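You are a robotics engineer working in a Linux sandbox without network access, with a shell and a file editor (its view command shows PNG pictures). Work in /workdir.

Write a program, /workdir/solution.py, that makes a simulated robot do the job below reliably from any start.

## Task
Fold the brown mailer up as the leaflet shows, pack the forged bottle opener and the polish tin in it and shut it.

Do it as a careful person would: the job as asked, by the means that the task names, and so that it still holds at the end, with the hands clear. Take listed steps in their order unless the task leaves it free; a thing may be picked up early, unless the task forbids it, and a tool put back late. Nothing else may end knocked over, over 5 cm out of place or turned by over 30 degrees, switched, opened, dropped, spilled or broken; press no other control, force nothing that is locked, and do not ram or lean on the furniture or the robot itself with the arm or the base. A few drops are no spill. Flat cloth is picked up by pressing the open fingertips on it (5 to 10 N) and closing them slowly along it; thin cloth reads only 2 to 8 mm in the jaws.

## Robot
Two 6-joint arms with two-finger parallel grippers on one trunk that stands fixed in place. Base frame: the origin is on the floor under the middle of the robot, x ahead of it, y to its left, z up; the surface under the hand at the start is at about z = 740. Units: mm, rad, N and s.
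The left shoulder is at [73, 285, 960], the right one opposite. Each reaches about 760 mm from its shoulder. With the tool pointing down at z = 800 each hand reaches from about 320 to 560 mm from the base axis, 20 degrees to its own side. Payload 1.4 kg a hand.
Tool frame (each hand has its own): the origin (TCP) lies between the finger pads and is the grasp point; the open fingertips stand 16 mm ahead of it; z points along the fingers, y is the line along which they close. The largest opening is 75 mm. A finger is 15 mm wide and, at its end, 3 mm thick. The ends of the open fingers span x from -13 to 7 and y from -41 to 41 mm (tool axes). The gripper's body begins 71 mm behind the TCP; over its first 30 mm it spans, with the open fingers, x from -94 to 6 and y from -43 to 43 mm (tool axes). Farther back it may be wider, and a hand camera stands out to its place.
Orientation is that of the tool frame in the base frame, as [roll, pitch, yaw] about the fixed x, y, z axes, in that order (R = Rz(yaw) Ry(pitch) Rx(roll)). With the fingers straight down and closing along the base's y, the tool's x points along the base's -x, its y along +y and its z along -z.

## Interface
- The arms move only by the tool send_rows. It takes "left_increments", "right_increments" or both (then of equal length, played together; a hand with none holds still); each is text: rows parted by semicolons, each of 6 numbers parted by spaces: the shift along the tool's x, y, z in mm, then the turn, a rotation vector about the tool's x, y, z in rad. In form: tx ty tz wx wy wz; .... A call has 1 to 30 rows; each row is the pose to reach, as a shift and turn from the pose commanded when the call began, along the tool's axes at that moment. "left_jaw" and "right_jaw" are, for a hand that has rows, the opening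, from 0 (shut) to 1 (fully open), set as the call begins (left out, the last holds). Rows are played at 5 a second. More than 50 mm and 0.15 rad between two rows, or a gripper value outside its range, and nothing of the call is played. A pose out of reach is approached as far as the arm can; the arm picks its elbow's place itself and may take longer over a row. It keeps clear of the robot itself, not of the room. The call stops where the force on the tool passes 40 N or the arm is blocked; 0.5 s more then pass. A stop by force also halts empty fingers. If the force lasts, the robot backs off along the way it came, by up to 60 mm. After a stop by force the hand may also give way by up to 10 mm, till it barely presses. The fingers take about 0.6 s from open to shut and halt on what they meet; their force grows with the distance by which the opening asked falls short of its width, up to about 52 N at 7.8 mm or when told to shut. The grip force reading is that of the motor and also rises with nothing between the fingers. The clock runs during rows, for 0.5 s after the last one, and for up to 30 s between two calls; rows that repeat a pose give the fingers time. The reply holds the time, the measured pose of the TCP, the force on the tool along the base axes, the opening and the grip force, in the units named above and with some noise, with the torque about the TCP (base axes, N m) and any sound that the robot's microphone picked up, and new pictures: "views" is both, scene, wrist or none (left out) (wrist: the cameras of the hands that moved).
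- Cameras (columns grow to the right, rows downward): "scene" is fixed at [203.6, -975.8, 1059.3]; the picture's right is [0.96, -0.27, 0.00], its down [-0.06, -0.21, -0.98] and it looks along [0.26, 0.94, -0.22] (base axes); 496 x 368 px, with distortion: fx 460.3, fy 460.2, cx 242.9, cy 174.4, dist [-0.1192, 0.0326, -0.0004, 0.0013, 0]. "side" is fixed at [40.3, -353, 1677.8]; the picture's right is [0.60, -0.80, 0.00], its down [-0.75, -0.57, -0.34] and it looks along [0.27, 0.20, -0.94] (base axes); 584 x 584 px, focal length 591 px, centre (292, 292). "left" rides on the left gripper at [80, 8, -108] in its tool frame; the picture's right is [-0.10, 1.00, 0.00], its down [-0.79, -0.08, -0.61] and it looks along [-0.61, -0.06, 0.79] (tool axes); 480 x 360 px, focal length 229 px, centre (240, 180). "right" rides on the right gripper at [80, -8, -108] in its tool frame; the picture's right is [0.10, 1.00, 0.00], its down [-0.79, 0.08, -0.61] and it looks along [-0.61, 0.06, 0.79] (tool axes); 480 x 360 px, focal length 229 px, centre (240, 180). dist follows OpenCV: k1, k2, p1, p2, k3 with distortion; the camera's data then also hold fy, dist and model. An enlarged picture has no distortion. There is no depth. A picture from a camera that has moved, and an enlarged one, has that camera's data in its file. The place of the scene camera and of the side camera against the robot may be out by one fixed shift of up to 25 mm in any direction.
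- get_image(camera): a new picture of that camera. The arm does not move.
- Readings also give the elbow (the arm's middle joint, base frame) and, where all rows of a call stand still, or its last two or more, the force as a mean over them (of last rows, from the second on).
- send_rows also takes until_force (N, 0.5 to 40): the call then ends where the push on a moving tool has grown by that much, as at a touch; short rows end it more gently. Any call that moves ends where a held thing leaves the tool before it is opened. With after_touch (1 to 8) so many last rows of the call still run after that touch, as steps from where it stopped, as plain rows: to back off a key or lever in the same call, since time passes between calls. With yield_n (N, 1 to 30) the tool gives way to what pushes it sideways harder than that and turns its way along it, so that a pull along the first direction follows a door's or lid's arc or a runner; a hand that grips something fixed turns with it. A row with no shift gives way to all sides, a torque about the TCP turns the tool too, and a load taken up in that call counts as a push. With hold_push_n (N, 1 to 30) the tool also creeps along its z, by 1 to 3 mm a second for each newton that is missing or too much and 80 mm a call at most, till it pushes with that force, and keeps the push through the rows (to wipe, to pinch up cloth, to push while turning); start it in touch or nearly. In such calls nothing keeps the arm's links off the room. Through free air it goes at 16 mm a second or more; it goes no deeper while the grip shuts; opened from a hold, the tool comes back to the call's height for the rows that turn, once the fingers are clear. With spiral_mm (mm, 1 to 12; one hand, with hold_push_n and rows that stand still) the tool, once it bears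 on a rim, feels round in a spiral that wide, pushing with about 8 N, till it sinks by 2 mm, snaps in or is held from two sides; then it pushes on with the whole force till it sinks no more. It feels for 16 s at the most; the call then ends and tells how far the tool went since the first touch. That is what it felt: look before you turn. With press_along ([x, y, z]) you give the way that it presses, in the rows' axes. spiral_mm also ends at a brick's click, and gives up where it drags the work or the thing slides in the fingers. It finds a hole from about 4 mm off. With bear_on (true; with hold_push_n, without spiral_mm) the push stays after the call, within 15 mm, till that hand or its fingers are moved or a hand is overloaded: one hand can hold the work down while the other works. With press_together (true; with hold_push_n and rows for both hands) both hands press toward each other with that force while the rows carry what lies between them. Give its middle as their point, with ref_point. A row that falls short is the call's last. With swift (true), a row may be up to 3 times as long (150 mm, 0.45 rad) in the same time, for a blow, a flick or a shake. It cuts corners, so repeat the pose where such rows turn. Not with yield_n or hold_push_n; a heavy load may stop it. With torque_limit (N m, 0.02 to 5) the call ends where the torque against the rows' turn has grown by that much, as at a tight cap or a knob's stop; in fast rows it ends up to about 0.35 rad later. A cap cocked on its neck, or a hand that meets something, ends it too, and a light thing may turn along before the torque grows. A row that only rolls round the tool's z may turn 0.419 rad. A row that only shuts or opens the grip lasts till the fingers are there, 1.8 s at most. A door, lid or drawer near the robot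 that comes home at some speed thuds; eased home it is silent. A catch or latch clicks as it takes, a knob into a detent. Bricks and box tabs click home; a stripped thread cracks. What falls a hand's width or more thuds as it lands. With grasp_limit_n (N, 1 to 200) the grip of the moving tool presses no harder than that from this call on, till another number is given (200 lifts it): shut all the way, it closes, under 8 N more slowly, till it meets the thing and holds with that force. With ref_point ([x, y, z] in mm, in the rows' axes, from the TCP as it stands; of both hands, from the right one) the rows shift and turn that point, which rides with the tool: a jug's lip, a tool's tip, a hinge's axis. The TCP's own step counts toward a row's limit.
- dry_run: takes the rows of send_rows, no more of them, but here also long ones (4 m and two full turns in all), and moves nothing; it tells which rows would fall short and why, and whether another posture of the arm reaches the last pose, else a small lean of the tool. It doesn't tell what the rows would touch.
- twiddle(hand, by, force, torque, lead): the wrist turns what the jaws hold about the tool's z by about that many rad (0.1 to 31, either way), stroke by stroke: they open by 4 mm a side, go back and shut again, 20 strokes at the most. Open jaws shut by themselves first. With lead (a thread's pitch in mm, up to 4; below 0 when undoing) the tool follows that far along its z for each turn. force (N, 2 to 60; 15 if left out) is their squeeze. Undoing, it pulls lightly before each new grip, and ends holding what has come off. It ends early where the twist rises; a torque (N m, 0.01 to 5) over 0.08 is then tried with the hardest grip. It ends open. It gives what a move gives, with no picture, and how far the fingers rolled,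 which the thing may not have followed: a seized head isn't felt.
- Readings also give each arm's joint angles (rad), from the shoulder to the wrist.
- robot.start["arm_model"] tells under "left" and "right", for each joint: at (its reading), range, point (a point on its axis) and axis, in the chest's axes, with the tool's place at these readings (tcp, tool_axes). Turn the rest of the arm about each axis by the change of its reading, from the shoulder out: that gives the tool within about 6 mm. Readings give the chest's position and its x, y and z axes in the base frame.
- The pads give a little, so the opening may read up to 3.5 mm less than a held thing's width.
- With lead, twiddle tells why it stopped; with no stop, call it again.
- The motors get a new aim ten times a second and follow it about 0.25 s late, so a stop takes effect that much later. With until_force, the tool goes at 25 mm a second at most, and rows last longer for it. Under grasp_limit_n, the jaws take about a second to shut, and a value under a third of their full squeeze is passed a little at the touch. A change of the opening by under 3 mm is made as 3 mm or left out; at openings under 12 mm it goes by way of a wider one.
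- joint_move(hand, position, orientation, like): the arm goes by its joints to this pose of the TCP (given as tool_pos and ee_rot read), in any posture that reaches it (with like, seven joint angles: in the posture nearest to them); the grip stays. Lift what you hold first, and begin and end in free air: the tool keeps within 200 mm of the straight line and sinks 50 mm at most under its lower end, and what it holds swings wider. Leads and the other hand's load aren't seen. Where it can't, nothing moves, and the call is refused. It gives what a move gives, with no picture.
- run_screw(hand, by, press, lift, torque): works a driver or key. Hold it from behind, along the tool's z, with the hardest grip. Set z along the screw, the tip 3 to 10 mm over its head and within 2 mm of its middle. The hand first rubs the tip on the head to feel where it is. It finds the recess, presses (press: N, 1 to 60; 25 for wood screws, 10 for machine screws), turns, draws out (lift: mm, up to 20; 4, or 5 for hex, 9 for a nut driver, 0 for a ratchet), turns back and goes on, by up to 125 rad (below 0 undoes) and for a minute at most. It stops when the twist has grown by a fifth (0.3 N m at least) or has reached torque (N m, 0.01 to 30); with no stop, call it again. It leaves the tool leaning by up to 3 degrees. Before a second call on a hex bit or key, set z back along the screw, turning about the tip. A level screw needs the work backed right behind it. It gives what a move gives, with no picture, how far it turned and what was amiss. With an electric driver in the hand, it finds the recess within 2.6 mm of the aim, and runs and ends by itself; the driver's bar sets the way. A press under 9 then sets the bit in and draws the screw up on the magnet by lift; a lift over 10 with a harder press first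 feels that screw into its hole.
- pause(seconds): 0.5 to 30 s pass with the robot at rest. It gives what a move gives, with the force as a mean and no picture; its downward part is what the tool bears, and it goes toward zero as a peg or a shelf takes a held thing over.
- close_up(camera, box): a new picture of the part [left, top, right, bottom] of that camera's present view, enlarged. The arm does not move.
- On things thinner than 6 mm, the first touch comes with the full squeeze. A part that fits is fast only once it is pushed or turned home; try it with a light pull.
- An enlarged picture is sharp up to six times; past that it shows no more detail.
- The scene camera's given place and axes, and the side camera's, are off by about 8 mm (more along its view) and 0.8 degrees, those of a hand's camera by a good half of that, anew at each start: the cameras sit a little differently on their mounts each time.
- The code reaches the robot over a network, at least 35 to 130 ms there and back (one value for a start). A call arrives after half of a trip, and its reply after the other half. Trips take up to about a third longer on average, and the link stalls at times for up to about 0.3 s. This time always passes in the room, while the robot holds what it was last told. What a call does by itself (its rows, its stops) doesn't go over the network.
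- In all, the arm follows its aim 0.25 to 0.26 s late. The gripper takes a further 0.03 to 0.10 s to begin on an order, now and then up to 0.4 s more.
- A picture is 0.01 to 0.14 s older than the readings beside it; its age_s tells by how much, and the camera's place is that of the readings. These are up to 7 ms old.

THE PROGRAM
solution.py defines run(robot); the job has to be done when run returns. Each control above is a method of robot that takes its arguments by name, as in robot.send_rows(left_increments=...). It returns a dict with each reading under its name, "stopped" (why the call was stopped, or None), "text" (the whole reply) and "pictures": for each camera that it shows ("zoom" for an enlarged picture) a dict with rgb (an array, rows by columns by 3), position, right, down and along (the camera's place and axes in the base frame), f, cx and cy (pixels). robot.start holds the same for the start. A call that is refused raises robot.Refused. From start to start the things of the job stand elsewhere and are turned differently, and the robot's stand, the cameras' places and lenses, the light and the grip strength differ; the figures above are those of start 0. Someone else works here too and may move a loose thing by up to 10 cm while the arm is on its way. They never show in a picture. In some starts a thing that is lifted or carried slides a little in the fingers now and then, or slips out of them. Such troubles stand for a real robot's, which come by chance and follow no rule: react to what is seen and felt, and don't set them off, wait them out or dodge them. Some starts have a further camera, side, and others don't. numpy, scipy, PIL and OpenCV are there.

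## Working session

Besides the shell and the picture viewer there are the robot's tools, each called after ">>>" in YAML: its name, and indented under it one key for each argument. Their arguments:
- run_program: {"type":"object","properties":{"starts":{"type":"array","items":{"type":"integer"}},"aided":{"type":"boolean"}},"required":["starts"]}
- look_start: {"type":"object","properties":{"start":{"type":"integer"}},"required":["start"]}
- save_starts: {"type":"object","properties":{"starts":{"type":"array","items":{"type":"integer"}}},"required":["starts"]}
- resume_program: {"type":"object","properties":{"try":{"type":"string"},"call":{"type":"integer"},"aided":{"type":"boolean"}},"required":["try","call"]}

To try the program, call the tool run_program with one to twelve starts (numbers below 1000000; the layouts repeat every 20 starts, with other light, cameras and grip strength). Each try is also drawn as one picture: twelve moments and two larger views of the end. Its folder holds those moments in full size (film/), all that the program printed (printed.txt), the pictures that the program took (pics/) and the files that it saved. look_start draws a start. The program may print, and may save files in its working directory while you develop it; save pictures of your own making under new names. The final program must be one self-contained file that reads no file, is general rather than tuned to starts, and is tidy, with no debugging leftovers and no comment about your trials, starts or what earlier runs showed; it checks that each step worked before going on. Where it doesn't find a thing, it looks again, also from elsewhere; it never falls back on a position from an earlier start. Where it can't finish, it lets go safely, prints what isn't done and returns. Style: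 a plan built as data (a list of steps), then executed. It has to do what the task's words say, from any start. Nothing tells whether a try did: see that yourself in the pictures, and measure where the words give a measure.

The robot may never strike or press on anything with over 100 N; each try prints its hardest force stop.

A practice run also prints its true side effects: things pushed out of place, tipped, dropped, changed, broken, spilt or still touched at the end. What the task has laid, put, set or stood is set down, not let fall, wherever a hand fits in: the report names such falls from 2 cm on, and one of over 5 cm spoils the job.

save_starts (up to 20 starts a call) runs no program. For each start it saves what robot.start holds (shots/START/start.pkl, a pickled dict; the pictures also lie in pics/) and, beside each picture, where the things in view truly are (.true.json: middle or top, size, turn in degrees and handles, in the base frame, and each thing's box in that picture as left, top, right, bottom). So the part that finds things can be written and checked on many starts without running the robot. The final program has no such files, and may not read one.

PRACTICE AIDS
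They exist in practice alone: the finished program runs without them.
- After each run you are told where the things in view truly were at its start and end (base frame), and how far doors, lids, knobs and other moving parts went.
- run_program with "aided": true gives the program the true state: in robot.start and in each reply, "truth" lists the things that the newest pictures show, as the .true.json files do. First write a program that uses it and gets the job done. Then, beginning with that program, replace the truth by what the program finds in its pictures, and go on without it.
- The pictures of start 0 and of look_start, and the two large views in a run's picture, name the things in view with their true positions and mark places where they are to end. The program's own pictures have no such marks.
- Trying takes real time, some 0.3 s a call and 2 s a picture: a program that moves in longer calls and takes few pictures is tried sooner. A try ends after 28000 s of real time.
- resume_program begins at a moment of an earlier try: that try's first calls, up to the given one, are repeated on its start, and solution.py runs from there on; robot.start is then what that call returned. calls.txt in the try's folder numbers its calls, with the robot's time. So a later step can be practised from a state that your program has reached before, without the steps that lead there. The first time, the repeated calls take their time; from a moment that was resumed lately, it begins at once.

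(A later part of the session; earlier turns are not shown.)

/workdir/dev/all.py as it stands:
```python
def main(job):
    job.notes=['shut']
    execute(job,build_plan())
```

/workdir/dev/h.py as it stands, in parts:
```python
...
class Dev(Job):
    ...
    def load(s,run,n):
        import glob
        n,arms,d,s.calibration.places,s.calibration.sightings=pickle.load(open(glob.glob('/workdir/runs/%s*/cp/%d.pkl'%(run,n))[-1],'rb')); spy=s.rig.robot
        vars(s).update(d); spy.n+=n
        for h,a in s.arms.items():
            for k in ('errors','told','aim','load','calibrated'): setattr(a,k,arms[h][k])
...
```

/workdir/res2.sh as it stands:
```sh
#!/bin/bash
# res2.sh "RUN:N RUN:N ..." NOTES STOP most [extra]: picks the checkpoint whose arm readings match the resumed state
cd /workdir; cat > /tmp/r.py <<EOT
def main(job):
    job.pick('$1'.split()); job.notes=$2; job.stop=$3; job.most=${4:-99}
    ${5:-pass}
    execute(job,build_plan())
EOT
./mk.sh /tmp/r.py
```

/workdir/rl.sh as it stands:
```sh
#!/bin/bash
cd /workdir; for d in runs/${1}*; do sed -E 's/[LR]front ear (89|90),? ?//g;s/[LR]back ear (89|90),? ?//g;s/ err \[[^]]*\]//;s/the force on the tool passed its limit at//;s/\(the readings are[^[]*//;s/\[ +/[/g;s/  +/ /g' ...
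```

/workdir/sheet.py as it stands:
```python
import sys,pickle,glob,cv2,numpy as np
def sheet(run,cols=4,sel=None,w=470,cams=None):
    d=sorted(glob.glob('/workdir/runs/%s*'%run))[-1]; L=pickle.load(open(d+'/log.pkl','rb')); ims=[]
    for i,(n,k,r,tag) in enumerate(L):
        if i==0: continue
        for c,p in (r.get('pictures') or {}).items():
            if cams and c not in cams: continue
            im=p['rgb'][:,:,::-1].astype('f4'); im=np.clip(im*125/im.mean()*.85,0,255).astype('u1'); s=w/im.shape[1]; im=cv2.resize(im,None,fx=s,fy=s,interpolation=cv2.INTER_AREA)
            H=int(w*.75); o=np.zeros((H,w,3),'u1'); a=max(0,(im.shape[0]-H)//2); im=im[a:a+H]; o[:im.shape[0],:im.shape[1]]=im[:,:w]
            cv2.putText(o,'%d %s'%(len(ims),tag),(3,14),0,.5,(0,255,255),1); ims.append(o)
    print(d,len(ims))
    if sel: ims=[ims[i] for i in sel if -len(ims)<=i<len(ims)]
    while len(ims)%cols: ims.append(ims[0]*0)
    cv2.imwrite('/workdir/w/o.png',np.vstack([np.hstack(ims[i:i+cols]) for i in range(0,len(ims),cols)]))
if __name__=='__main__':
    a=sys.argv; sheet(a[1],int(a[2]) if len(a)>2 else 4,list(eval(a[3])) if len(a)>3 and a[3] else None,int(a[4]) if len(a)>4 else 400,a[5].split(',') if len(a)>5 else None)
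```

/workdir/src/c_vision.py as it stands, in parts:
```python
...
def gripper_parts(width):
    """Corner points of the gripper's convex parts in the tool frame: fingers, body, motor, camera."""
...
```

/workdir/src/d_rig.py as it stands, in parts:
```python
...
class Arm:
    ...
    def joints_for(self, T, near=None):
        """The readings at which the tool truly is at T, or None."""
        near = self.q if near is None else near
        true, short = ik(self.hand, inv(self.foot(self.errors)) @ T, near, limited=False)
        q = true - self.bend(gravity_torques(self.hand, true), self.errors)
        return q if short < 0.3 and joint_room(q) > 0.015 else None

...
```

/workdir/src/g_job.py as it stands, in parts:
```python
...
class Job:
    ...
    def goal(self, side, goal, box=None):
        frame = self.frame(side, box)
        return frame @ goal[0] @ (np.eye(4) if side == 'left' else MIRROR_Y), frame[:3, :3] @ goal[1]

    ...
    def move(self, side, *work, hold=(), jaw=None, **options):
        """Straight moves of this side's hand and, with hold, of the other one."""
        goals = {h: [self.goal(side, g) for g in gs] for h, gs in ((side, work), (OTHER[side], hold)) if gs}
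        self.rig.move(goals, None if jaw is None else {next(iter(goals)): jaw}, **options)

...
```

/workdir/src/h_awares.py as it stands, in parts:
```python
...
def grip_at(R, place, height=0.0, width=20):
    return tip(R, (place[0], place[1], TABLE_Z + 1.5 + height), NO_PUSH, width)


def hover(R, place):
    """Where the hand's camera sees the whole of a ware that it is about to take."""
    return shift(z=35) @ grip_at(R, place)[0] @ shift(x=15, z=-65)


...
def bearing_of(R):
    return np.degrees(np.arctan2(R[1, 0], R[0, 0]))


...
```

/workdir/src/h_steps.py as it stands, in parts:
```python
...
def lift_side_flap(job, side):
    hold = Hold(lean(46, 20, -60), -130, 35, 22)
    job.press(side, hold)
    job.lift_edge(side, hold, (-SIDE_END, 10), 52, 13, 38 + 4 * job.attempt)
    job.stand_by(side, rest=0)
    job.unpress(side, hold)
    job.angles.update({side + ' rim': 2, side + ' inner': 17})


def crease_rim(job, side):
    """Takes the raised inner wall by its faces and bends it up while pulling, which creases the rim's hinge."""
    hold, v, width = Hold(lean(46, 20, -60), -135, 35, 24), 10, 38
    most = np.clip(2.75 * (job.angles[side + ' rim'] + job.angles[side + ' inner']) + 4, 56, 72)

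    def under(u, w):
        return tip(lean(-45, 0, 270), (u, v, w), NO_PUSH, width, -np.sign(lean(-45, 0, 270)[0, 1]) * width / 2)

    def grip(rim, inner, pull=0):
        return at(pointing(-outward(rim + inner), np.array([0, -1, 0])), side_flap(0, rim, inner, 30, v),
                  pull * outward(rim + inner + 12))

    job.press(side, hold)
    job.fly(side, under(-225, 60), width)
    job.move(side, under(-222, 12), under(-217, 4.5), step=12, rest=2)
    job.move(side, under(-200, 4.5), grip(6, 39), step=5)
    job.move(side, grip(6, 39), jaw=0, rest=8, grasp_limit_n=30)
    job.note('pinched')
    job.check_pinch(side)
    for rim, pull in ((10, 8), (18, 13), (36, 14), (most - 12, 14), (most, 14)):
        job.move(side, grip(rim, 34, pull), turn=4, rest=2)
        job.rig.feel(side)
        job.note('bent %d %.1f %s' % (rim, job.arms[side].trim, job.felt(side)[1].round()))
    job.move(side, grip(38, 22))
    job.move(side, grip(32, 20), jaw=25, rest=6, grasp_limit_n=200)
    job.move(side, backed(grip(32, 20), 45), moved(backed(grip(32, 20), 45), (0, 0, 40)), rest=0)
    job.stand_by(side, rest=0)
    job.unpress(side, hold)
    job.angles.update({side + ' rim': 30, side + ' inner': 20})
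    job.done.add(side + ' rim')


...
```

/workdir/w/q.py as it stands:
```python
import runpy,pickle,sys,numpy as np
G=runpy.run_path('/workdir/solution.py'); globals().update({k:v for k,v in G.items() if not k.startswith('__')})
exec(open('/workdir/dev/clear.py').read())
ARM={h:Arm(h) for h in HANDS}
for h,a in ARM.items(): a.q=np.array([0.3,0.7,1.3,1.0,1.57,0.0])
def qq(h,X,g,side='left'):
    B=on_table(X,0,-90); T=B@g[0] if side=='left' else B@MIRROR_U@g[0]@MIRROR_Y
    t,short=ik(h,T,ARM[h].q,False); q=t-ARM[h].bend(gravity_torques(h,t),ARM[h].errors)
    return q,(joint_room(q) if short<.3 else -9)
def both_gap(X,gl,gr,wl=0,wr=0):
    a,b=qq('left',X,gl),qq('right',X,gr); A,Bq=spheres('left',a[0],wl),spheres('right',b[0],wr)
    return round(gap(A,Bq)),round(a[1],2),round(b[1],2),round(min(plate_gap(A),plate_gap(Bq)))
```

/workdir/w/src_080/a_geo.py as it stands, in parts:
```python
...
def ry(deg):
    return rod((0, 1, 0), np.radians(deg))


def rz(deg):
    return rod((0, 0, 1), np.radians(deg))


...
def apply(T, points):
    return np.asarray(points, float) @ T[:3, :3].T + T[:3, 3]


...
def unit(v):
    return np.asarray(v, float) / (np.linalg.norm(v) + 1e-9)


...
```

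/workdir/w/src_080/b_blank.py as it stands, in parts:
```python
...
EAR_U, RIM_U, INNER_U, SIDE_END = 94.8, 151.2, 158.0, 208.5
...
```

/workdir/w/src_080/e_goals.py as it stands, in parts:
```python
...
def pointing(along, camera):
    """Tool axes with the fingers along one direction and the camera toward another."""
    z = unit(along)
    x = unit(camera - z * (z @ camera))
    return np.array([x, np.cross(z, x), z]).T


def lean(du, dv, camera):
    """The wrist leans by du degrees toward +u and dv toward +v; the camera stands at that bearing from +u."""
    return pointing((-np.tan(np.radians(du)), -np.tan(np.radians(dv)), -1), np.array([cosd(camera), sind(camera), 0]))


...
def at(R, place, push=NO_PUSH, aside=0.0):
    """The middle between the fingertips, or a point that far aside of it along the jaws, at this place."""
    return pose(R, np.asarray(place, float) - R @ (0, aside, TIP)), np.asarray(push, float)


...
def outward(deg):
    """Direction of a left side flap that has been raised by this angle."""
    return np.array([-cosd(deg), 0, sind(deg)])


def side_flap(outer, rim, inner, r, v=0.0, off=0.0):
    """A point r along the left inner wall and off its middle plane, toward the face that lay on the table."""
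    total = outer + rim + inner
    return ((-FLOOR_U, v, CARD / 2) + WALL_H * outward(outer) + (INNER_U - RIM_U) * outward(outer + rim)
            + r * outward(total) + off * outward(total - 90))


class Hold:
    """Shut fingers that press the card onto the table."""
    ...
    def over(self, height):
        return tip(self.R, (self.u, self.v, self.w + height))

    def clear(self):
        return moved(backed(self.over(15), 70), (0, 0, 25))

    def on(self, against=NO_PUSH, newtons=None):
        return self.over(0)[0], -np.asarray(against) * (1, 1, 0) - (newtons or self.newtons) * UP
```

```bash
cd /workdir && cat > /tmp/a.py <<'EOF'
exec(open('/workdir/w/q.py').read())
def grip(rim,inner,v,yaw=0):
    R=pointing(-outward(rim+inner),np.array([0,-1,0])); R=R@ry(yaw)
    return at(R,side_flap(0,rim,inner,30,v))
out=[]
for du in (40,46,52,57):
  for dv in (-10,5,20,35):
    for cam in (-45,-60,-75,-90,-110,-130,-150,180):
      h=Hold(lean(du,dv,cam),-133,38); c=clear(h.over(0)[0],0,{},tips=False)
      if c[0]<5: continue
      for v,yaw in ((10,0),(0,-8)):
        g=[both_gap(296,grip(r,34,v,yaw),h.over(0),3,0) for r in (56,72)]
        if g[0][2]>.15: out.append((g[1][0],g[0][0],du,dv,cam,v,yaw,float(g[0][2]),g[0][3],c))
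for o in sorted(out,reverse=True)[:25]: print(o)
EOF
python3 /tmp/a.py; grep -n "text" -c runs/089_start6/calls.txt; python3 - <<'EOF'
import pickle
L=pickle.load(open('/workdir/runs/089_start6/log.pkl','rb'))
for i in (13,14,15,16,17): print(L[i][0],L[i][2]['text'][:150].replace('\n',' | '))
EOF
```

```text
(4, 23, 46, 35, -60, 0, -8, 0.64, 34, (6, 'body', 'left wing'))
(3, 16, 40, 35, -60, 0, -8, 0.45, 34, (7, 'body', 'left wing'))
(1, 27, 52, 20, -75, 0, -8, 0.72, 34, (6, 'body', 'lid'))
(1, 21, 46, 35, -45, 0, -8, 0.65, 34, (9, 'body', 'back'))
(0, 26, 52, -10, -90, 0, -8, 1.02, 34, (8, 'body', 'floor'))
(0, 23, 52, 20, -60, 0, -8, 0.72, 34, (7, 'body', 'back'))
(0, 16, 52, 20, -45, 0, -8, 0.73, 34, (8, 'body', 'back'))
(-1, 26, 52, 5, -90, 0, -8, 0.86, 34, (6, 'body', 'lid'))
(-1, 23, 52, 5, -90, 10, 0, 0.86, 62, (6, 'body', 'lid'))
(-1, 16, 40, 35, -45, 0, -8, 0.46, 34, (10, 'finger', 'left outer'))
(-1, 13, 40, 20, -90, 0, -8, 0.84, 34, (6, 'body', 'lid'))
(-2, 25, 52, 5, -75, 0, -8, 0.86, 34, (8, 'body', 'floor'))
(-2, 17, 52, 20, -75, 10, 0, 0.72, 62, (6, 'body', 'lid'))
(-3, 20, 57, -10, -60, 0, -8, 0.95, 34, (5, 'body', 'floor'))
(-3, 17, 52, 5, -60, 0, -8, 0.87, 34, (8, 'finger', 'left outer'))
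(-4, 22, 52, -10, -75, 0, -8, 1.03, 34, (8, 'body', 'floor'))
(-4, 13, 52, 5, -75, 10, 0, 0.86, 62, (8, 'body', 'floor'))
(-5, 22, 52, -10, -90, 10, 0, 1.02, 55, (8, 'body', 'floor'))
(-5, 18, 46, 20, -75, 0, -8, 0.78, 34, (10, 'body', 'lid'))
(-6, 9, 52, -10, -60, 0, -8, 1.04, 34, (8, 'finger', 'left outer'))
(-6, 8, 52, 20, -60, 10, 0, 0.72, 62, (7, 'body', 'back'))
(-8, 18, 46, 20, -60, 0, -8, 0.78, 34, (10, 'finger', 'left outer'))
(-8, 17, 46, -10, -90, 0, -8, 1.05, 34, (10, 'finger', 'left outer'))
(-8, 16, 46, -10, -110, 10, 0, 0.82, 56, (8, 'body', 'lid'))
(-8, 12, 40, 5, -110, 0, -8, 0.92, 34, (7, 'body', 'lid'))
0
close_up 2.16 times; it has an f, cx and cy of its own
send_rows t: 279.4 | left_tool_pos: [338.2, -129.2, 756.2] | left_ee_rot: [-2.278, 0.065, 2.784] | left_contact_force: [1.1, 0.9, 26.6] | left_mean force: [0.92, 1.59, 
close_up 2.16 times; it has an f, cx and cy of its own
send_rows t: 281.2 | left_tool_pos: [338.2, -129.3, 756.2] | left_ee_rot: [-2.278, 0.065, 2.784] | left_contact_force: [0.7, 1.5, 26.7] | left_mean force: [0.7, 1.75, 2
close_up 2.16 times; it has an f, cx and cy of its own
```

```bash
cd /workdir && python3 - <<'EOF'
s=open('src/h_steps.py').read()
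s=s.replace("hold, v, width = Hold(lean(46, 20, -60), -135, 35, 24), 10, 38","hold, v, width = Hold(lean(49, 20, -68), -134, 38, 24), 3, 38")
s=s.replace("+ 4, 56, 72)","+ 4, 54, 64)")
s=s.replace("""        return at(pointing(-outward(rim + inner), np.array([0, -1, 0])), side_flap(0, rim, inner, 30, v),
                  pull * outward(rim + inner + 12))""","""        R = pointing(-outward(rim + inner), np.array([0, -1, 0])) @ ry(-rim / 8)
        return at(R, side_flap(0, rim, inner, 30, v), pull * outward(rim + inner + 22))""")
s=s.replace("""        job.move(side, grip(rim, 34, pull), turn=4, rest=2)""","""        goal = grip(rim, 34, pull)
        job.move(side, goal, hold=[hold.on(0.5 * goal[1])], turn=4, rest=2)""")
s=s.replace("    job.move(side, grip(38, 22))\n","    job.move(side, grip(38, 22), hold=[hold.on()])\n")
open('src/h_steps.py','w').write(s)
EOF
./res2.sh "082_start6:104:lift_the_right_side 082_start14:45:lift_the_left_side" "['crease_rim','lift_side']" "'back ear'" 5; python3 dev/mock.py crease_rim,lift_side 2>&1 | tail -22
```

```text
crease_rim:1476 | plate left 13,.,2,.
crease_rim:1477 | plate left 11,.,3,.
crease_rim:1478 | plate left 11,.,3,.
crease_rim:1483 | plate left 12,.,5,. | arms 25,.,25,25
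crease_rim:1486 | plate left 8,.,5,.
crease_rim:1487 | plate left 5,.,-1,.
crease_rim:1488 | plate left 11,.,7,.
crease_rim:1476 | plate right 13,.,.,2
crease_rim:1477 | plate right 11,.,.,3
crease_rim:1478 | plate right 11,.,.,3
crease_rim:1483 | plate right 12,.,.,5
crease_rim:1486 | plate right 8,.,.,5
crease_rim:1487 | plate right 5,.,.,-1
crease_rim:1488 | plate right 11,.,.,7
```

>>> resume_program:
  try: "082_start14"
  call: 45
  aided: true

```text
start 14: the program ran to its end; ended at 264 s after 82 calls; force stops 1, the hardest at 40 N; side effects: none; picture: runs/090_start14/film.png
truly, at the start (base frame, mm): brown mailer middle [334.0, -61.0, 741.0], turned -73.0 degrees; forged bottle opener middle [376.0, -364.0, 750.0], turned -136.0 degrees; brown mailer inside top [337.0, -60.0, 743.0], turned -73.0 degrees; polish tin middle [304.0, 308.0, 750.0], turned 63.0 degrees; brown mailer right wall top middle [380.0, -209.0, 741.0], turned to 0.0 degrees (shut 90.0, open 0.0); brown mailer right front ear middle [291.0, -199.0, 741.0], turned to -0.0 degrees (shut 90.0, open 0.0); brown mailer left inner wall middle [278.0, 115.0, 741.0], turned to 0.0 degrees (shut 90.0, open 0.0); brown mailer left wall top middle [287.0, 87.0, 741.0], turned to 0.0 degrees (shut 90.0, open 0.0); brown mailer right outer wall middle [371.0, -180.0, 741.0], turned to -0.0 degrees (shut 90.0, open 0.0); brown mailer right inner wall middle [389.0, -237.0, 741.0], turned to 0.0 degrees (shut 90.0, open 0.0); brown mailer left outer wall middle [296.0, 58.0, 741.0], turned to -0.0 degrees (shut 90.0, open 0.0); brown mailer left back ear middle [376.0, 78.0, 741.0], turned to 0.0 degrees (shut 90.0, open 0.0); brown mailer right back ear middle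 [447.0, -151.0, 741.0], turned to 0.0 degrees (shut 90.0, open 0.0); brown mailer left front ear middle [220.0, 29.0, 741.0], turned to -0.0 degrees (shut 90.0, open 0.0); brown mailer left lid wing middle [460.0, 90.0, 741.0], turned to 0.0 degrees (shut 90.0, open 0.0); brown mailer front wall middle [255.0, -86.0, 741.0], turned to 0.0 degrees (shut 90.0, open 0.0)
truly, at the end (base frame, mm): brown mailer middle [317.0, -1.0, 742.0], turned -90.0 degrees; forged bottle opener middle [376.0, -364.0, 750.0], turned -136.0 degrees; brown mailer inside top [321.0, -1.0, 743.0], turned -90.0 degrees; polish tin middle [304.0, 308.0, 750.0], turned 63.0 degrees; brown mailer left inner wall middle [315.0, 171.0, 766.0], turned to 18.4 degrees (shut 90.0, open 0.0); brown mailer right inner wall middle [318.0, -185.0, 745.0], turned to 7.2 degrees (shut 90.0, open 0.0); brown mailer left wall top middle [315.0, 153.0, 744.0], turned to 34.6 degrees (shut 90.0, open 0.0); brown mailer right wall top middle [318.0, -156.0, 742.0], turned to 0.8 degrees (shut 90.0, open 0.0); brown mailer left front ear middle [234.0, 118.0, 742.0], turned to 0.2 degrees (shut 90.0, open 0.0); brown mailer left outer wall middle [316.0, 124.0, 742.0], turned to -0.1 degrees (shut 90.0, open 0.0); brown mailer right front ear middle [236.0, -121.0, 742.0], turned to 0.1 degrees (shut 90.0, open 0.0); brown mailer right outer wall middle [318.0, -126.0, 742.0], turned to 0.0 degrees (shut 90.0, open 0.0); brown mailer left back ear middle [397.0, 119.0, 742.0], turned to 0.6 degrees (shut 90.0, open 0.0); brown mailer right back ear middle [399.0, -120.0, 742.0], turned to 0.4 degrees (shut 90.0, open 0.0); brown mailer front wall middle [234.0, -2.0, 742.0], turned to 0.4 degrees (shut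 90.0, open 0.0); brown mailer left lid wing middle [482.0, 106.0, 742.0], turned to 0.2 degrees (shut 90.0, open 0.0)
truly, parts that move: brown mailer right wall top turns from 90 (shut) to 0 (open) degrees: 0 at the start, -0.4 to 15.1 on the way, 0.8 at the end; brown mailer right front ear turns from 90 (shut) to 0 (open) degrees: -0 at the start, -0 to 0.2 on the way, 0.1 at the end; brown mailer left inner wall turns from 90 (shut) to 0 (open) degrees: 0 at the start, -0.5 to 42.6 on the way, 18.4 at the end; brown mailer left wall top turns from 90 (shut) to 0 (open) degrees: 0 at the start, -0.2 to 71.8 on the way, 34.6 at the end; brown mailer right outer wall turns from 90 (shut) to 0 (open) degrees: -0 at the start, -0.1 to -0 on the way, 0 at the end; brown mailer right inner wall turns from 90 (shut) to 0 (open) degrees: 0 at the start, -0.4 to 26.1 on the way, 7.2 at the end; brown mailer left outer wall turns from 90 (shut) to 0 (open) degrees: -0 at the start, -0.1 to 2.1 on the way, -0.1 at the end; brown mailer left back ear turns from 90 (shut) to 0 (open) degrees: 0 at the start, -0.1 to 0.6 on the way, 0.6 at the end
```

```bash
cd /workdir && ./rl.sh 090
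```

```text
resumed 082_start14:45:lift_the_left_side 0.0000
NOT lift_side_flap l #0 n=60 t=140 0.90 [309. -15. -85.] Lrim -12/1 Linner 19/6
OK lift_side_flap l #1 n=75 t=172 0.89 [310. -16. -84.] Lrim -4/2 Linner 27/18
 pinched l[-179 1 24][1 0 -1]2 r[-134 36 8][-1 -3 -27]0 [320, -18, 742] -84 0 | Linner 35, Lrim 10
 bent 10 0.4 [1. 1. 4.] l[-181 1 24][-1 3 4]2 r[-134 35 8][1 -4 -25]0 [320, -18, 742] -84 0 | Linner 32, Lrim 12
 bent 18 0.5 [-1. 1. 10.] l[-177 -1 28][-1 1 12]2 r[-134 35 9][0 -4 -27]0 [321, -18, 742] -84 0 | Linner 33, Lrim 20
 bent 36 0.8 [1. 2. 12.] l[-167 -5 34][1 1 14]2 r[-134 34 8][-2 -2 -26]0 [322, -18, 742] -83 0 | Linner 29, Lrim 42
 bent 52 2.6 [4. 2. 8.] l[-157 -5 39][6 5 12]2 r[-134 34 9][-3 -3 -27]0 [322, -18, 742] -83 0 | Linner 26, Louter 2, Lrim 58
 bent 64 3.1 [6. 2. 9.] l[-149 -6 40][9 3 13]2 r[-135 33 8][-5 -3 -27]0 [322, -18, 742] -83 0 | Linner 24, Louter 2, Lrim 72
OK crease_rim l #0 n=102 t=217 0.88 [311. -18. -83.] Lrim 51/35 Linner -4/19
 lag [5. 2. 1. 4. 4. -10.] [-13. 3. -1. -7. 4. -7.]
 lag [4. -1. 0. 5. 4. -10.] [-4. -3. 0. -7. 4. -6.]
 lag [4. -1. 1. 5. 4. -12.] [-4. -3. -1. -8. 3. -3.]
OK bring_home #0 n=112 t=233 0.87 [305. -3. -88.] Lrim 51/35 Linner -3/18
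NOT lift_side_flap r #0 n=127 t=264 0.89 [306. -0. -89.] Lrim 53/35 Linner -0/18 Rrim -10/1 Rinner 17/7
STOPPED
real 172 s [317, -1, 742] -90 0 | Linner 18, Lrim 35, Rinner 7
```

```bash
cd /workdir && python3 - <<'EOF'
s=open('src/h_steps.py').read()
s=s.replace("hold, v, width = Hold(lean(49, 20, -68), -134, 38, 24), 3, 38","hold, v, width = Hold(lean(49, 20, -68), -134, 40, 24), 15, 38")
s=s.replace(" @ ry(-rim / 8)"," @ ry(min(0, 7 - rim / 5))")
s=s.replace("(-SIDE_END, 10), 52, 13, 38 + 4 * job.attempt)","(-SIDE_END, 10), 56, 13, 49)")
s=s.replace("+ 4, 54, 64)","+ 4, 54, 62)")
open('src/h_steps.py','w').write(s)
EOF
./mk.sh dev/all.py;  python3 dev/mock.py crease_rim,lift_side 2>&1 | tail -22; cat src/h_awares.py
```

```text
crease_rim:1483 | arms 26,.,.,.
crease_rim:1476 | plate left .,.,14,.
crease_rim:1477 | plate left .,.,15,.
crease_rim:1476 | plate right .,.,.,14
crease_rim:1477 | plate right .,.,.,15
# ---------------------------------------------------------------- the wares

Ware = namedtuple('Ware', 'hand width newtons half_length R place')
WARES = {'opener': Ware('right', 18, 200, 50, lean(10, -15, 0), (0, 22)),
         'tin': Ware('left', 49, 30, 0, lean(0, -20, 270), (0, -19))}
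LOW_CARRY, HIGH_CARRY = 20, 70
GRIP_LEANS = [(0, 0), (15, 0), (-15, 0), (0, 14), (0, -14), (15, 14), (15, -14), (28, 0), (-24, 0), (28, 14), (28, -14), (40, 0)]
PARKING = [(x, y) for y in (375, 430, 330) for x in (390, 450, 330, 270)]


def locate(job, name):
    """Looks for a ware from one place after another."""
    hand = WARES[name].hand
    for place in WARE_SURVEY:
        for view in views_from(job, place, [hand]):
            found = find_ware(name, view, job.arms[hand].camera(view.q))
            if found:
                job.things[name] = min(found, key=lambda T: np.linalg.norm(T[:2, 3] - job.box[:2, 3]))
                return
    raise Failed(f'the {name} is not to be seen')


def grip_at(R, place, height=0.0, width=20):
    return tip(R, (place[0], place[1], TABLE_Z + 1.5 + height), NO_PUSH, width)


def hover(R, place):
    """Where the hand's camera sees the whole of a ware that it is about to take."""
    return shift(z=35) @ grip_at(R, place)[0] @ shift(x=15, z=-65)


def can_pose(arm, T):
    """Whether the arm reaches this pose with the hand clear of the table and of the robot's own plate."""
    points = apply(T, np.vstack(gripper_parts(0)[4:]))
    plate = np.hypot(np.maximum(points[:, 0] - 160, 0), np.maximum(points[:, 2] - 856, 0))
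    return plate.min() > 25 and points[:, 2].min() > TABLE_Z + 9 and arm.joints_for(T) is not None


def can_take(arm, R, place):
    return all(can_pose(arm, T) for T in (grip_at(R, place)[0], grip_at(R, place, 35)[0], hover(R, place)))


def bearing_of(R):
    return np.degrees(np.arctan2(R[1, 0], R[0, 0]))


def grips(job, name, lies, R):
    """The ways in which a hand that leans like R, turned about the upright, can take a ware: the easiest first."""
    arm, (x, y, yaw) = job.arms[WARES[name].hand], place_of(lies)
    bearings = (yaw, yaw + 180) if name == 'opener' else range(0, 360, 20)
    found = [turned for turned in (rz(bearing - bearing_of(R)) @ R for bearing in bearings)
             if can_take(arm, turned, (x, y))]
    return sorted(found, key=lambda turned: abs(arm.joints_for(grip_at(turned, (x, y))[0])[5]))


def route(arm, R, start, R_end, end):
    """A low way from one grip to another on which the hand only turns about the upright, or None."""
    short, s = wrap(bearing_of(R_end) - bearing_of(R)), np.linspace(0, 1, 13)
    early, late = np.minimum(2 * s, 1), np.maximum(2 * s - 1, 0)
    for turn in (short, short - 360 * np.sign(short)):
        for gone, turned in ((s, s), (early, late), (late, early)):
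            way = [grip_at(rz(turn * t) @ R, start[:2] + g * (end[:2] - start[:2]), LOW_CARRY) for g, t in zip(gone, turned)]
            if all(can_pose(arm, T) for T, _ in way):
                return way
    return None


def packing_way(job, name, lies):
    """The grip and the low way by which a ware gets beside the tray, or None."""
    ware, box = WARES[name], job.box if job.locked else job.tray
    R_end, beside = box[:3, :3] @ ware.R, apply(box, (-205 * SIDE[ware.hand], -15, 0))
    ways = ((R, route(job.arms[ware.hand], R, lies[:3, 3], R_end, beside)) for R in grips(job, name, lies, R_end))
    return next((way for way in ways if way[1]), None)


def in_the_way(job, name, lies):
    """Whether a ware that lies there is in the way of the blank or the fingers."""
    start, way = place_of(job.box @ shift(*MIDDLE)), way_home(job)
    work = [on_table(x, 0, -90) for x in np.linspace(job.home[0, 3], job.tray[0, 3], 5)]
    swept = [on_table(*(start + way * (s, s, t))) @ shift(*-MIDDLE)
             for s in np.linspace(0, 1, 7) for t in np.linspace(0, 1, 2 + int(abs(way[2]) / 8))]
    fingers = [(u, v, 0) for u in (-255, 255) for v in (-40, 0, 40)]
    points = np.vstack([apply(box, FLAT_POINTS[::3]) for box in work + swept] + [apply(box, fingers) for box in work])
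    along, across, _ = apply(inv(lies), points).T
    return np.hypot(np.maximum(np.abs(along) - WARES[name].half_length, 0), across).min() < 45


def parking_way(job, name, lies):
    """The grip and the low way by which a ware gets to a free place from which it can be packed, or None."""
    ware = WARES[name]
    arm = job.arms[ware.hand]
    places = (on_table(x, y * SIDE[ware.hand], place_of(lies)[2] + turn)
              for x, y in PARKING if x > job.front + 80 for turn in (0, 40, -40, 80, -80))
    for place in places:
        if not in_the_way(job, name, place) and packing_way(job, name, place):
            for R in (R for along, across in GRIP_LEANS for R in grips(job, name, lies, lean(along, across, 0))):
                R_end = place[:3, :3] @ lies[:3, :3].T @ R
                way = can_take(arm, R_end, place[:2, 3]) and route(arm, R, lies[:3, 3], R_end, place[:3, 3])
                if way:
                    return R, way
    return None


def is_parked(job, name):
    lies = job.things.get(name)
    return name in job.done or lies is not None and not in_the_way(job, name, lies) and bool(packing_way(job, name, lies))


def check_held(job, name):
    if abs(job.arms[WARES[name].hand].width - WARES[name].width) > 8:
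        del job.things[name]
        job.carrying = None
        raise Failed(f'the {name} is not in the hand')


def pick_up(job, name, plan_way):
    """Hovers over a ware till it is seen where it was thought to be, takes it and carries it along the planned way."""
    ware, rig = WARES[name], job.rig
    hand, opening = ware.hand, min(75, ware.width + 30)
    for _ in range(4):
        lies = job.things[name]
        planned = plan_way(job, name, lies)
        if not planned:
            raise Failed(f'the {name} cannot be taken where it lies')
        rig.fly({hand: hover(planned[0], lies[:2, 3])}, {hand: 75}, rest=2, look=True, grasp_limit_n=200)
        found = [T for T in find_ware(name, rig.views()[0], job.arms[hand].camera())
                 if np.linalg.norm(T[:2, 3] - lies[:2, 3]) < 150]
        if not found:
            locate(job, name)
            continue
        job.things[name] = found[0]
        turn = wrap(place_of(found[0])[2] - place_of(lies)[2], 180) if name == 'opener' else 0
        if np.linalg.norm(found[0][:2, 3] - lies[:2, 3]) < 20 and abs(turn) < 12:
            break
    else:
        raise Failed(f'the {name} is not where it was seen')
    start, (R, way) = found[0][:2, 3], planned
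    R = rz(turn) @ R if can_take(job.arms[hand], rz(turn) @ R, start) else R
    rig.move({hand: [grip_at(R, start, 35)]}, {hand: opening}, rest=0)
    rig.move({hand: [grip_at(R, start, 8, opening)]}, step=15, rest=0)
    rig.bear({hand: grip_at(R, start, -1.5, opening)[0]}, 5)
    rig.move({hand: [grip_at(R, start, 0, opening)]}, rest=0)
    rig.move({hand: [grip_at(R, start, 0, ware.width)]}, {hand: 0}, step=1.5, rest=6, grasp_limit_n=ware.newtons)
    rig.still_jaws(hand)
    job.note('gripped', pt=apply(inv(job.box), (*start, 750)), size=300)
    check_held(job, name)
    job.carrying = hand
    rig.move({hand: [grip_at(R, start, LOW_CARRY)]}, step=10, rest=0)
    rig.move({hand: way[1:]}, rest=0)
    check_held(job, name)
    return way[-1][0][:3, :3]


def set_down(job, name, R, place, height):
    hand, rig = WARES[name].hand, job.rig
    width = WARES[name].width
    rig.move({hand: [grip_at(R, place, height + 12, width)]}, step=12, rest=0)
    rig.bear({hand: grip_at(R, place, height, width)[0]}, 3, 6)
    rig.move({hand: [grip_at(R, place, height, width)]}, rest=0)
    job.note('set', pt=apply(inv(job.box), (*place[:2], 750)), size=300)
    check_held(job, name)
    job.carrying = None
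    rig.move({hand: [grip_at(R, place, height + 1, width + 10)]}, {hand: width + 10}, rest=4, grasp_limit_n=200)
    rig.move({hand: [backed(grip_at(R, place, height), 35), shift(z=height) @ hover(R, place)]}, step=15, rest=2, look=True)
    return rig.views()[0]


def park(job, name):
    """Puts a ware aside, out of the way of the folding."""
    arm = job.arms[WARES[name].hand]
    R = pick_up(job, name, parking_way)
    view = set_down(job, name, R, apply(arm.tool(arm.aim), (0, 0, TIP)), 0)
    del job.things[name]
    for found in find_ware(name, view, arm.camera()):
        job.things[name] = found


def pack(job, name):
    ware = WARES[name]
    R = pick_up(job, name, packing_way)
    beside, place = apply(job.box, (-205 * SIDE[ware.hand], -15, 0)), apply(job.box, (*ware.place, 0))
    job.rig.move({ware.hand: [grip_at(R, beside, HIGH_CARRY), grip_at(R, place, HIGH_CARRY)]}, rest=0)
    check_held(job, name)
    view = set_down(job, name, R, place, CARD)
    say('  in tray', [apply(inv(job.box), T[:3, 3]) for T in find_ware(name, view, job.arms[ware.hand].camera())])
    job.done.add(name)
```

```bash
cd /workdir && ./rl.sh 082_start2 's/[LR](inner|outer|rim) [0-9]+,? ?//g' | grep -A22 "crease_wing r"; python3 - <<'EOF'
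import pickle
L=pickle.load(open('/workdir/runs/082_start2/log.pkl','rb'))
k=0
for i,(n,a,r,t) in enumerate(L):
    if i and 'zoom' in (r.get('pictures') or {}): print(k,i,t); k+=1
EOF
python3 sheet.py 082_start2 4 'range(0,12)' 400 zoom
```

```text
OK crease_wing r #0 n=351 t=819 0.85 [379. -9. -91.] lid -1/-1 tuck -1/nan Rwing 89/93 /88 /91
 90 l[-227 -60 205][0 0 -1]75 r[26 56 172][0 1 -6]2 [382, -13, 743] -91 2 | back 89, front 90, Lwing 90, Rwing 93, tuck 81
 landed l[-10 61 178][1 1 -7]44 r[27 55 171][-1 3 -7]2 [382, -13, 742] -91 1 | back 89, front 90, Lwing 90, lid -2, Rwing 93, tuck 82
 left l[-11 56 174][0 2 -6]44 r[83 1 180][3 -5 1]25 [382, -13, 741] -91 0 | back 89, front 89, Lwing 90, lid -2, Rwing 93, tuck 85
 112 l[-12 47 156][-1 2 -4]44 r[229 -52 204][0 0 1]75 [382, -13, 741] -91 0 | back 89, front 90, Lwing 90, lid 3, Rwing 93, tuck 111
 0 116 l[-9 40 156][-1 1 -4]29 r[229 -52 204][0 0 1]75 [382, -13, 741] -91 0 | back 89, front 90, Lwing 90, lid 3, Rwing 93, tuck 114
 30 116 l[-8 -2 132][-1 -1 -4]31 r[229 -52 204][0 0 1]75 [382, -13, 741] -91 0 | back 92, front 90, Lwing 90, lid 30, Rwing 93, tuck 113
 55 116 l[-10 -33 93][-2 0 0]31 r[229 -52 204][0 0 1]75 [382, -13, 741] -91 0 | back 91, front 90, Lwing 90, lid 62, Rwing 93, tuck 102
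 66 116 l[-2 -28 92][2 4 -10]31 r[229 -52 204][0 0 1]75 [389, -16, 741] -90 0 | back 91, front 91, Lwing 90, lid 65, Rwing 93, tuck 102
 74 116 l[3 -23 92][4 6 -14]31 r[229 -52 204][0 0 1]75 [396, -19, 741] -89 0 | back 91, front 91, Lwing 90, lid 65, Rwing 93, tuck 103
 helped l[2 -23 92][5 6 -15]31 r[30 -11 95][-9 -4 -21]0 [396, -19, 741] -89 0 | front 90, Lwing 90, lid 65, Rwing 93, tuck 102
 opened l[-2 -27 83][3 3 -8]42 r[27 -12 97][-7 -4 -21]0 [394, -17, 741] -90 0 | front 86, Lwing 90, lid 66, Rwing 93, tuck 96
 out l[-55 -66 109][-9 -10 11]41 r[20 -16 98][-1 -2 -17]0 [387, -10, 741] -90 0 | back 91, front 84, Lwing 90, lid 66, Rwing 93, tuck 94
 home l[-55 -66 109][-9 -10 11]41 r[7 13 85][8 -6 -20]0 [387, -9, 741] -90 0 | back 90, front 84, Lwing 90, lid 67, Rwing 93, tuck 92
NOT shut #0 n=390 t=904 0.86 [367. -18. -92.] lid 55/53 tuck 49/51 /91
 !! 392 stopped in row 5 (left hand): 52 N (the readings []
 TROUBLE bring_home 392 stopped in row 5 (left hand): 52 N ['bring_home:1407', 'move:976']
NOT bring_home #0 n=399 t=920 0.89 [370. -38. -89.] /91
 !! 401 stopped in row 6 (left hand): 44 N (the readings []
 TROUBLE bring_home 401 stopped in row 6 (left hand): 44 N ['bring_home:1407', 'move:976']
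NOT bring_home #1 n=408 t=937 0.81 [386. -84. -84.] /92
 !! 411 stopped in row 1 (left hand): 40 N (the readings []
 TROUBLE bring_home 411 stopped in row 1 (left hand): 40 N ['bring_home:1408', 'move:976']
0 357 shut 90
1 361 shut landed
2 364 shut left
3 367 shut 112
4 369 shut 0 116
5 371 shut 30 116
6 373 shut 55 116
7 375 shut 66 116
8 377 shut 74 116
9 380 shut helped
10 382 shut opened
11 384 shut out
12 386 shut home
/workdir/runs/082_start2 13
```

View /workdir/w/o.png

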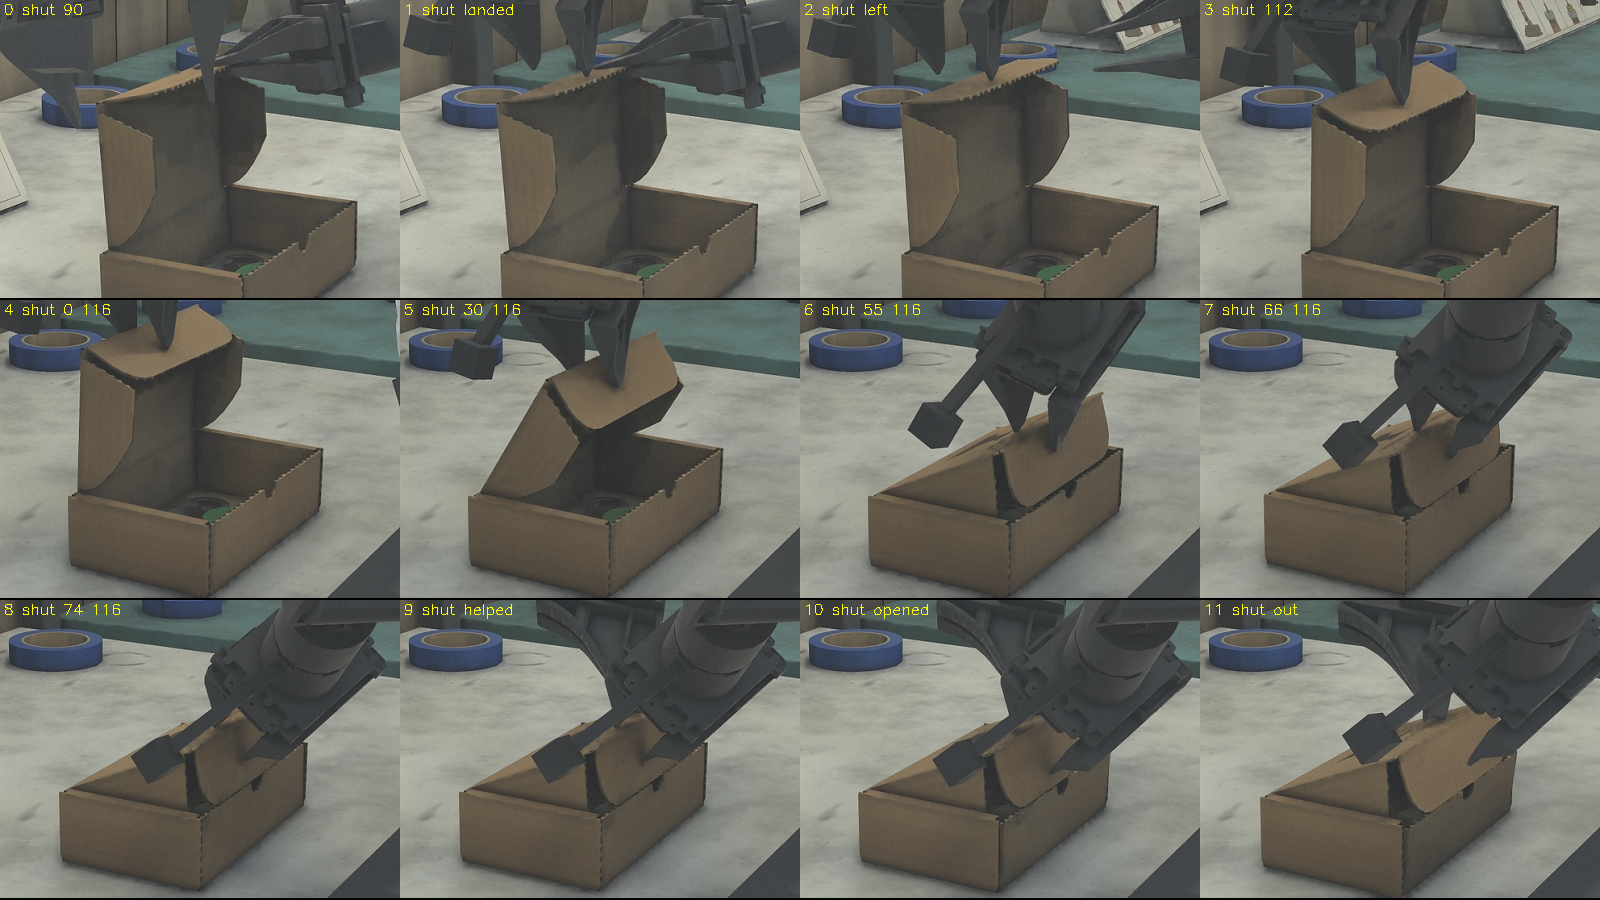

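```bash
cd /workdir && cat w/lay.py | head -20; ls shots | head -50; python3 - <<'EOF'
import json,glob
for s in range(20):
    T={}
    for f in glob.glob(f'/workdir/shots/{s}/pics/*.true.json')+glob.glob(f'/workdir/shots/{s}/*.true.json'):
        d=json.load(open(f)); d=d if isinstance(d,list) else d.get('things',d)
        for t in d: T[t['name']]=t
    print(s,*[(k[:6],[int(x) for x in T[k]['centre'][:2]],T[k]['yaw']) for k in ('brown mailer','forged bottle opener','polish tin') if k in T])
EOF
./rl.sh 082_start8 | head -20; cat dev/shapes.py; grep -n "def gripper_parts" -A16 src/*.py
```

```text
import sys; sys.path.insert(0,'w')
from flat import *
ims=[]
Y,X=np.meshgrid(np.arange(600,-600,-3.2),np.arange(900,50,-3.2))
P=np.stack([X,Y,X*0+741],-1).reshape(-1,3)
for i in range(20):
    s=pickle.load(open('shots/%d/start.pkl'%i,'rb')); p=s['pictures']['side']
    x,z=proj(p,campose(p),P); x=x.reshape(X.shape+(2,)).astype('f4')
    im=cv2.remap(p['rgb'][:,:,::-1].copy(),x[...,0],x[...,1],cv2.INTER_LINEAR)
    for a in range(100,900,100):
        for b in range(-500,600,100): cv2.circle(im,(int((600-b)/3.2),int((900-a)/3.2)),2 if (a,b)==(400,0) else 1,(0,0,255) if b==0 else (0,255,0),-1)
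    cv2.putText(im,str(i),(5,25),0,0.8,(0,255,255),2); ims.append(im)
cv2.imwrite('w/o.png',np.vstack([np.hstack(ims[r*5:r*5+5]) for r in range(4)]))
0
1
10
11
12
13
14
15
16
17
18
19
2
3
4
5
6
7
8
9
0 ('brown ', [262, -146], -121.0) ('forged', [541, -354], -134.0) ('polish', [397, 161], -173.0)
1 ('brown ', [429, 12], -115.0) ('forged', [604, -256], 82.0) ('polish', [615, 225], -121.0)
2 ('brown ', [340, 3], -109.0) ('forged', [543, -180], -156.0) ('polish', [529, 232], 66.0)
3 ('brown ', [386, -96], -91.0) ('forged', [577, -291], 169.0) ('polish', [527, 222], 143.0)
4 ('brown ', [350, -43], -95.0) ('forged', [582, -356], -98.0) ('polish', [524, 154], -44.0)
5 ('brown ', [343, 93], -121.0) ('forged', [511, -217], -103.0) ('polish', [476, 359], 33.0)
6 ('brown ', [508, 122], 79.0) ('forged', [523, -261], -133.0) ('polish', [617, 431], -136.0)
7 ('brown ', [357, -27], -95.0) ('forged', [454, -224], -110.0) ('polish', [462, 273], 103.0)
8 ('brown ', [374, 99], -58.0) ('forged', [540, -219], 145.0) ('polish', [710, 210], 165.0)
9 ('brown ', [349, 1], -55.0) ('forged', [564, -407], -67.0) ('polish', [275, 334], 74.0)
10 ('brown ', [275, -103], -58.0) ('forged', [425, -325], -113.0) ('polish', [292, 208], -74.0)
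11 ('brown ', [401, 85], 75.0) ('forged', [366, -226], 132.0) ('polish', [342, 327], 123.0)
12 ('brown ', [346, -82], -125.0) ('forged', [357, -339], 31.0) ('polish', [316, 227], 65.0)
13 ('brown ', [419, 140], -122.0) ('forged', [497, -238], -73.0) ('polish', [622, 400], 5.0)
14 ('brown ', [334, -61], -73.0) ('forged', [376, -364], -136.0) ('polish', [304, 308], 63.0)
15 ('brown ', [355, -3], -125.0) ('forged', [337, -317], -11.0) ('polish', [284, 318], -5.0)
16 ('brown ', [290, -8], -96.0) ('forged', [375, -376], -163.0) ('polish', [353, 273], -117.0)
17 ('brown ', [316, 44], -97.0) ('forged', [302, -338], 132.0) ('polish', [478, 300], -37.0)
18 ('brown ', [315, 104], -107.0) ('forged', [204, -232], -86.0) ('polish', [509, 340], -7.0)
19 ('brown ', [286, -60], -116.0) ('forged', [241, -283], 164.0) ('polish', [398, 396], 135.0)
OK calibrate #0 n=7 t=23 off [-2.3 -1.6 -0. ] 0.91 [372. 97. -58.]
OK locate o #0 n=8 t=26 opener [535. -225. -31.] true [540.0, -219.0, 750.0] 145.0 0
OK locate t #0 n=10 t=31 tin [717. 208. -31.] true [710.0, 210.0, 750.0] 165.0 0
NOT park o #0 n=25 t=54
OK locate o #0 n=30 t=66 opener [392. -378. -30.] true [392.0, -375.0, 750.0] 149.0 0
 TROUBLE park t 30 the tin cannot be taken where it lies []
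NOT park t #0 n=34 t=99 tin [717. 208. -31.] true [710.0, 210.0, 750.0] 165.0 0
 TROUBLE park t 34 the tin cannot be taken where it lies []
NOT park t #1 n=38 t=135 tin [717. 208. -31.] true [710.0, 210.0, 750.0] 165.0 0
 TROUBLE park t 38 the tin cannot be taken where it lies []
NOT park t #2 n=42 t=169 tin [717. 208. -31.] true [710.0, 210.0, 750.0] 165.0 0
 TROUBLE park t 42 the tin cannot be taken where it lies []
NOT park t #3 n=46 t=203 tin [717. 208. -31.] true [710.0, 210.0, 750.0] 165.0 0
 TROUBLE park t 46 the tin cannot be taken where it lies []
NOT park t #4 n=50 t=238 tin [717. 208. -31.] true [710.0, 210.0, 750.0] 165.0 0
 TROUBLE park t 50 the tin cannot be taken where it lies []
NOT park t #5 n=54 t=273 tin [717. 208. -31.] true [710.0, 210.0, 750.0] 165.0 0
FAILED could not put the tin aside
real 343 s [374, 99, 741] -58 0 | 
def hand_spheres(width):
    w=width/2; S=[]
    for s in (1,-1):
        S+=[(x,s*(w+1),13,3) for x in (-4,4)]+[(x,s*(w+3),0,4.5) for x in (-17,-7,3)]+[(x,s*(w+6),-17,7) for x in (-30,-15,0)]+[(x,s*(w+13),-42,13) for x in (-50,-28,-6)]
    S+=[(x,y,-69,11) for x in np.linspace(-83,-4,5) for y in np.linspace(-35,35,5)]
    S+=[(-44,0,z,32) for z in (-105,-135,-166)]
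    S+=[(x,0,z,r) for x,z,r in ((0,-100,12),(25,-104,12),(50,-108,12),(72,-112,16),(90,-117,18))]
    return np.array(S,float)
def spheres(h,q,width):
    frames,axes,points=chain(h,q); T=frames[-1]@TOOL_ZERO; H=hand_spheres(width)
    S=[np.c_[apply(T,H[:,:3]),H[:,3]]]
    for a,b,r,n in ((points[1],points[2],42,6),(points[2],apply(frames[2],(140,0,324)),42,3),(apply(frames[2],(140,0,324)),points[3],32,7),(points[3],points[4],38,3)):
        S.append(np.c_[np.linspace(a,b,n),np.full(n,r)])
    return np.vstack(S+[np.r_[apply(frames[3],(399,0,379)),30]])
def gap(A,B): return (np.linalg.norm(A[:,None,:3]-B[None,:,:3],axis=2)-A[:,None,3]-B[None,:,3]).min()
def plate_gap(S):
    S=S[S[:,2]<1960]
    return (np.hypot(np.maximum(S[:,0]-160,0),np.maximum(S[:,2]-856,0))-S[:,3]).min()
src/c_vision.py:50:def gripper_parts(width):
src/c_vision.py-51-    """Corner points of the gripper's convex parts in the tool frame: fingers, body, motor, camera."""
src/c_vision.py-52-    def slab(x0, x1, y0, y1, z):
src/c_vision.py-53-        return [(x, y, z) for x in (x0, x1) for y in (y0, y1)]
src/c_vision.py-54-    w = width / 2
src/c_vision.py-55-    parts = []
src/c_vision.py-56-    for s in (1, -1):
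src/c_vision.py-57-        tip, waist = slab(-7, 6.5, s * w, s * (w + 2.5), 16), slab(-28, 7, s * w, s * (w + 7.5), -7)
src/c_vision.py-58-        parts += [tip + waist, waist + slab(-62, 7, s * w, s * (w + 27), -42) + slab(-75, 7, s * w, s * (w + 27), -62)]
src/c_vision.py-59-    parts.append(slab(-94, 7, -46, 46, -58) + slab(-94, 7, -46, 46, -80))
src/c_vision.py-60-    parts.append(slab(-92, -14, -31, 31, -80) + slab(-76, -14, -31, 31, -200))
src/c_vision.py-61-    parts.append(slab(70, 102, -22, 22, -100) + slab(70, 102, -22, 22, -134))
src/c_vision.py-62-    return [np.array(part, float) for part in parts]
src/c_vision.py-63-
src/c_vision.py-64-
src/c_vision.py-65-def table_grid(step, height=0.0):
src/c_vision.py-66-    x, y = np.meshgrid(np.arange(60, 820, step), np.arange(-600, 600, step), indexing='ij')
```

View /workdir/w/z_op.png

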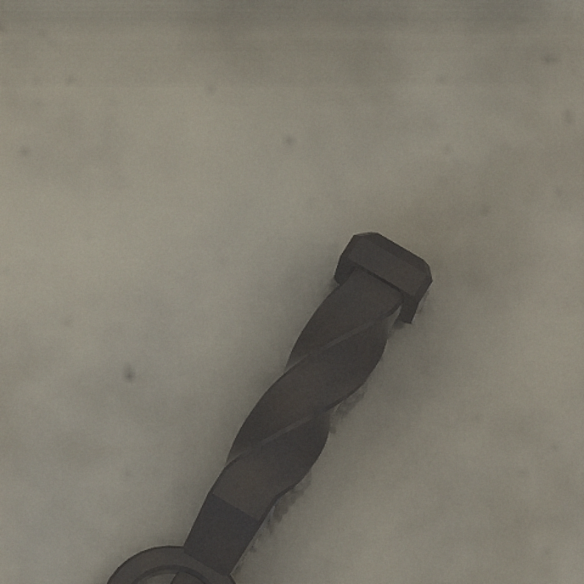

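```bash
cd /workdir && cat > /tmp/a.py <<'EOF'
exec(open('/workdir/w/q.py').read())
arm=ARM['left']
for along,across in [(28,0),(35,0),(40,0),(44,0),(48,0),(-30,0),(-38,0),(40,10),(35,20),(-35,15)]:
    R0=lean(along,across,0); best=[]
    for b in range(0,360,10):
        R=rz(b-bearing_of(R0))@R0; row=[]
        for f in (lambda p:grip_at(R,p)[0],lambda p:grip_at(R,p,35)[0],lambda p:hover(R,p)):
            r=560
            while r<800 and arm.joints_for(f(np.array([60,300])+r*unit((650,-90)))) is not None: r+=5
            row.append(r)
        best.append((min(row),b,row,round(apply(grip_at(R,(700,200))[0],np.vstack(gripper_parts(0)[4:]))[:,2].min()-740)))
    print(along,across,max(best))
print(np.hypot(650,90))
EOF
python3 /tmp/a.py
```

```text
28 0 (615, 180, [620, 615, 650], 59)
35 0 (645, 180, [650, 645, 690], 42)
40 0 (670, 170, [670, 670, 715], 29)
44 0 (685, 180, [685, 685, 735], 19)
48 0 (700, 180, [700, 700, 755], 8)
-30 0 (580, 50, [590, 585, 580], 22)
-38 0 (585, 50, [590, 590, 585], 6)
40 10 (670, 160, [670, 670, 715], 28)
35 20 (670, 120, [670, 670, 710], 40)
-35 15 (655, 60, [655, 655, 665], 5)
656.2011886609167
```

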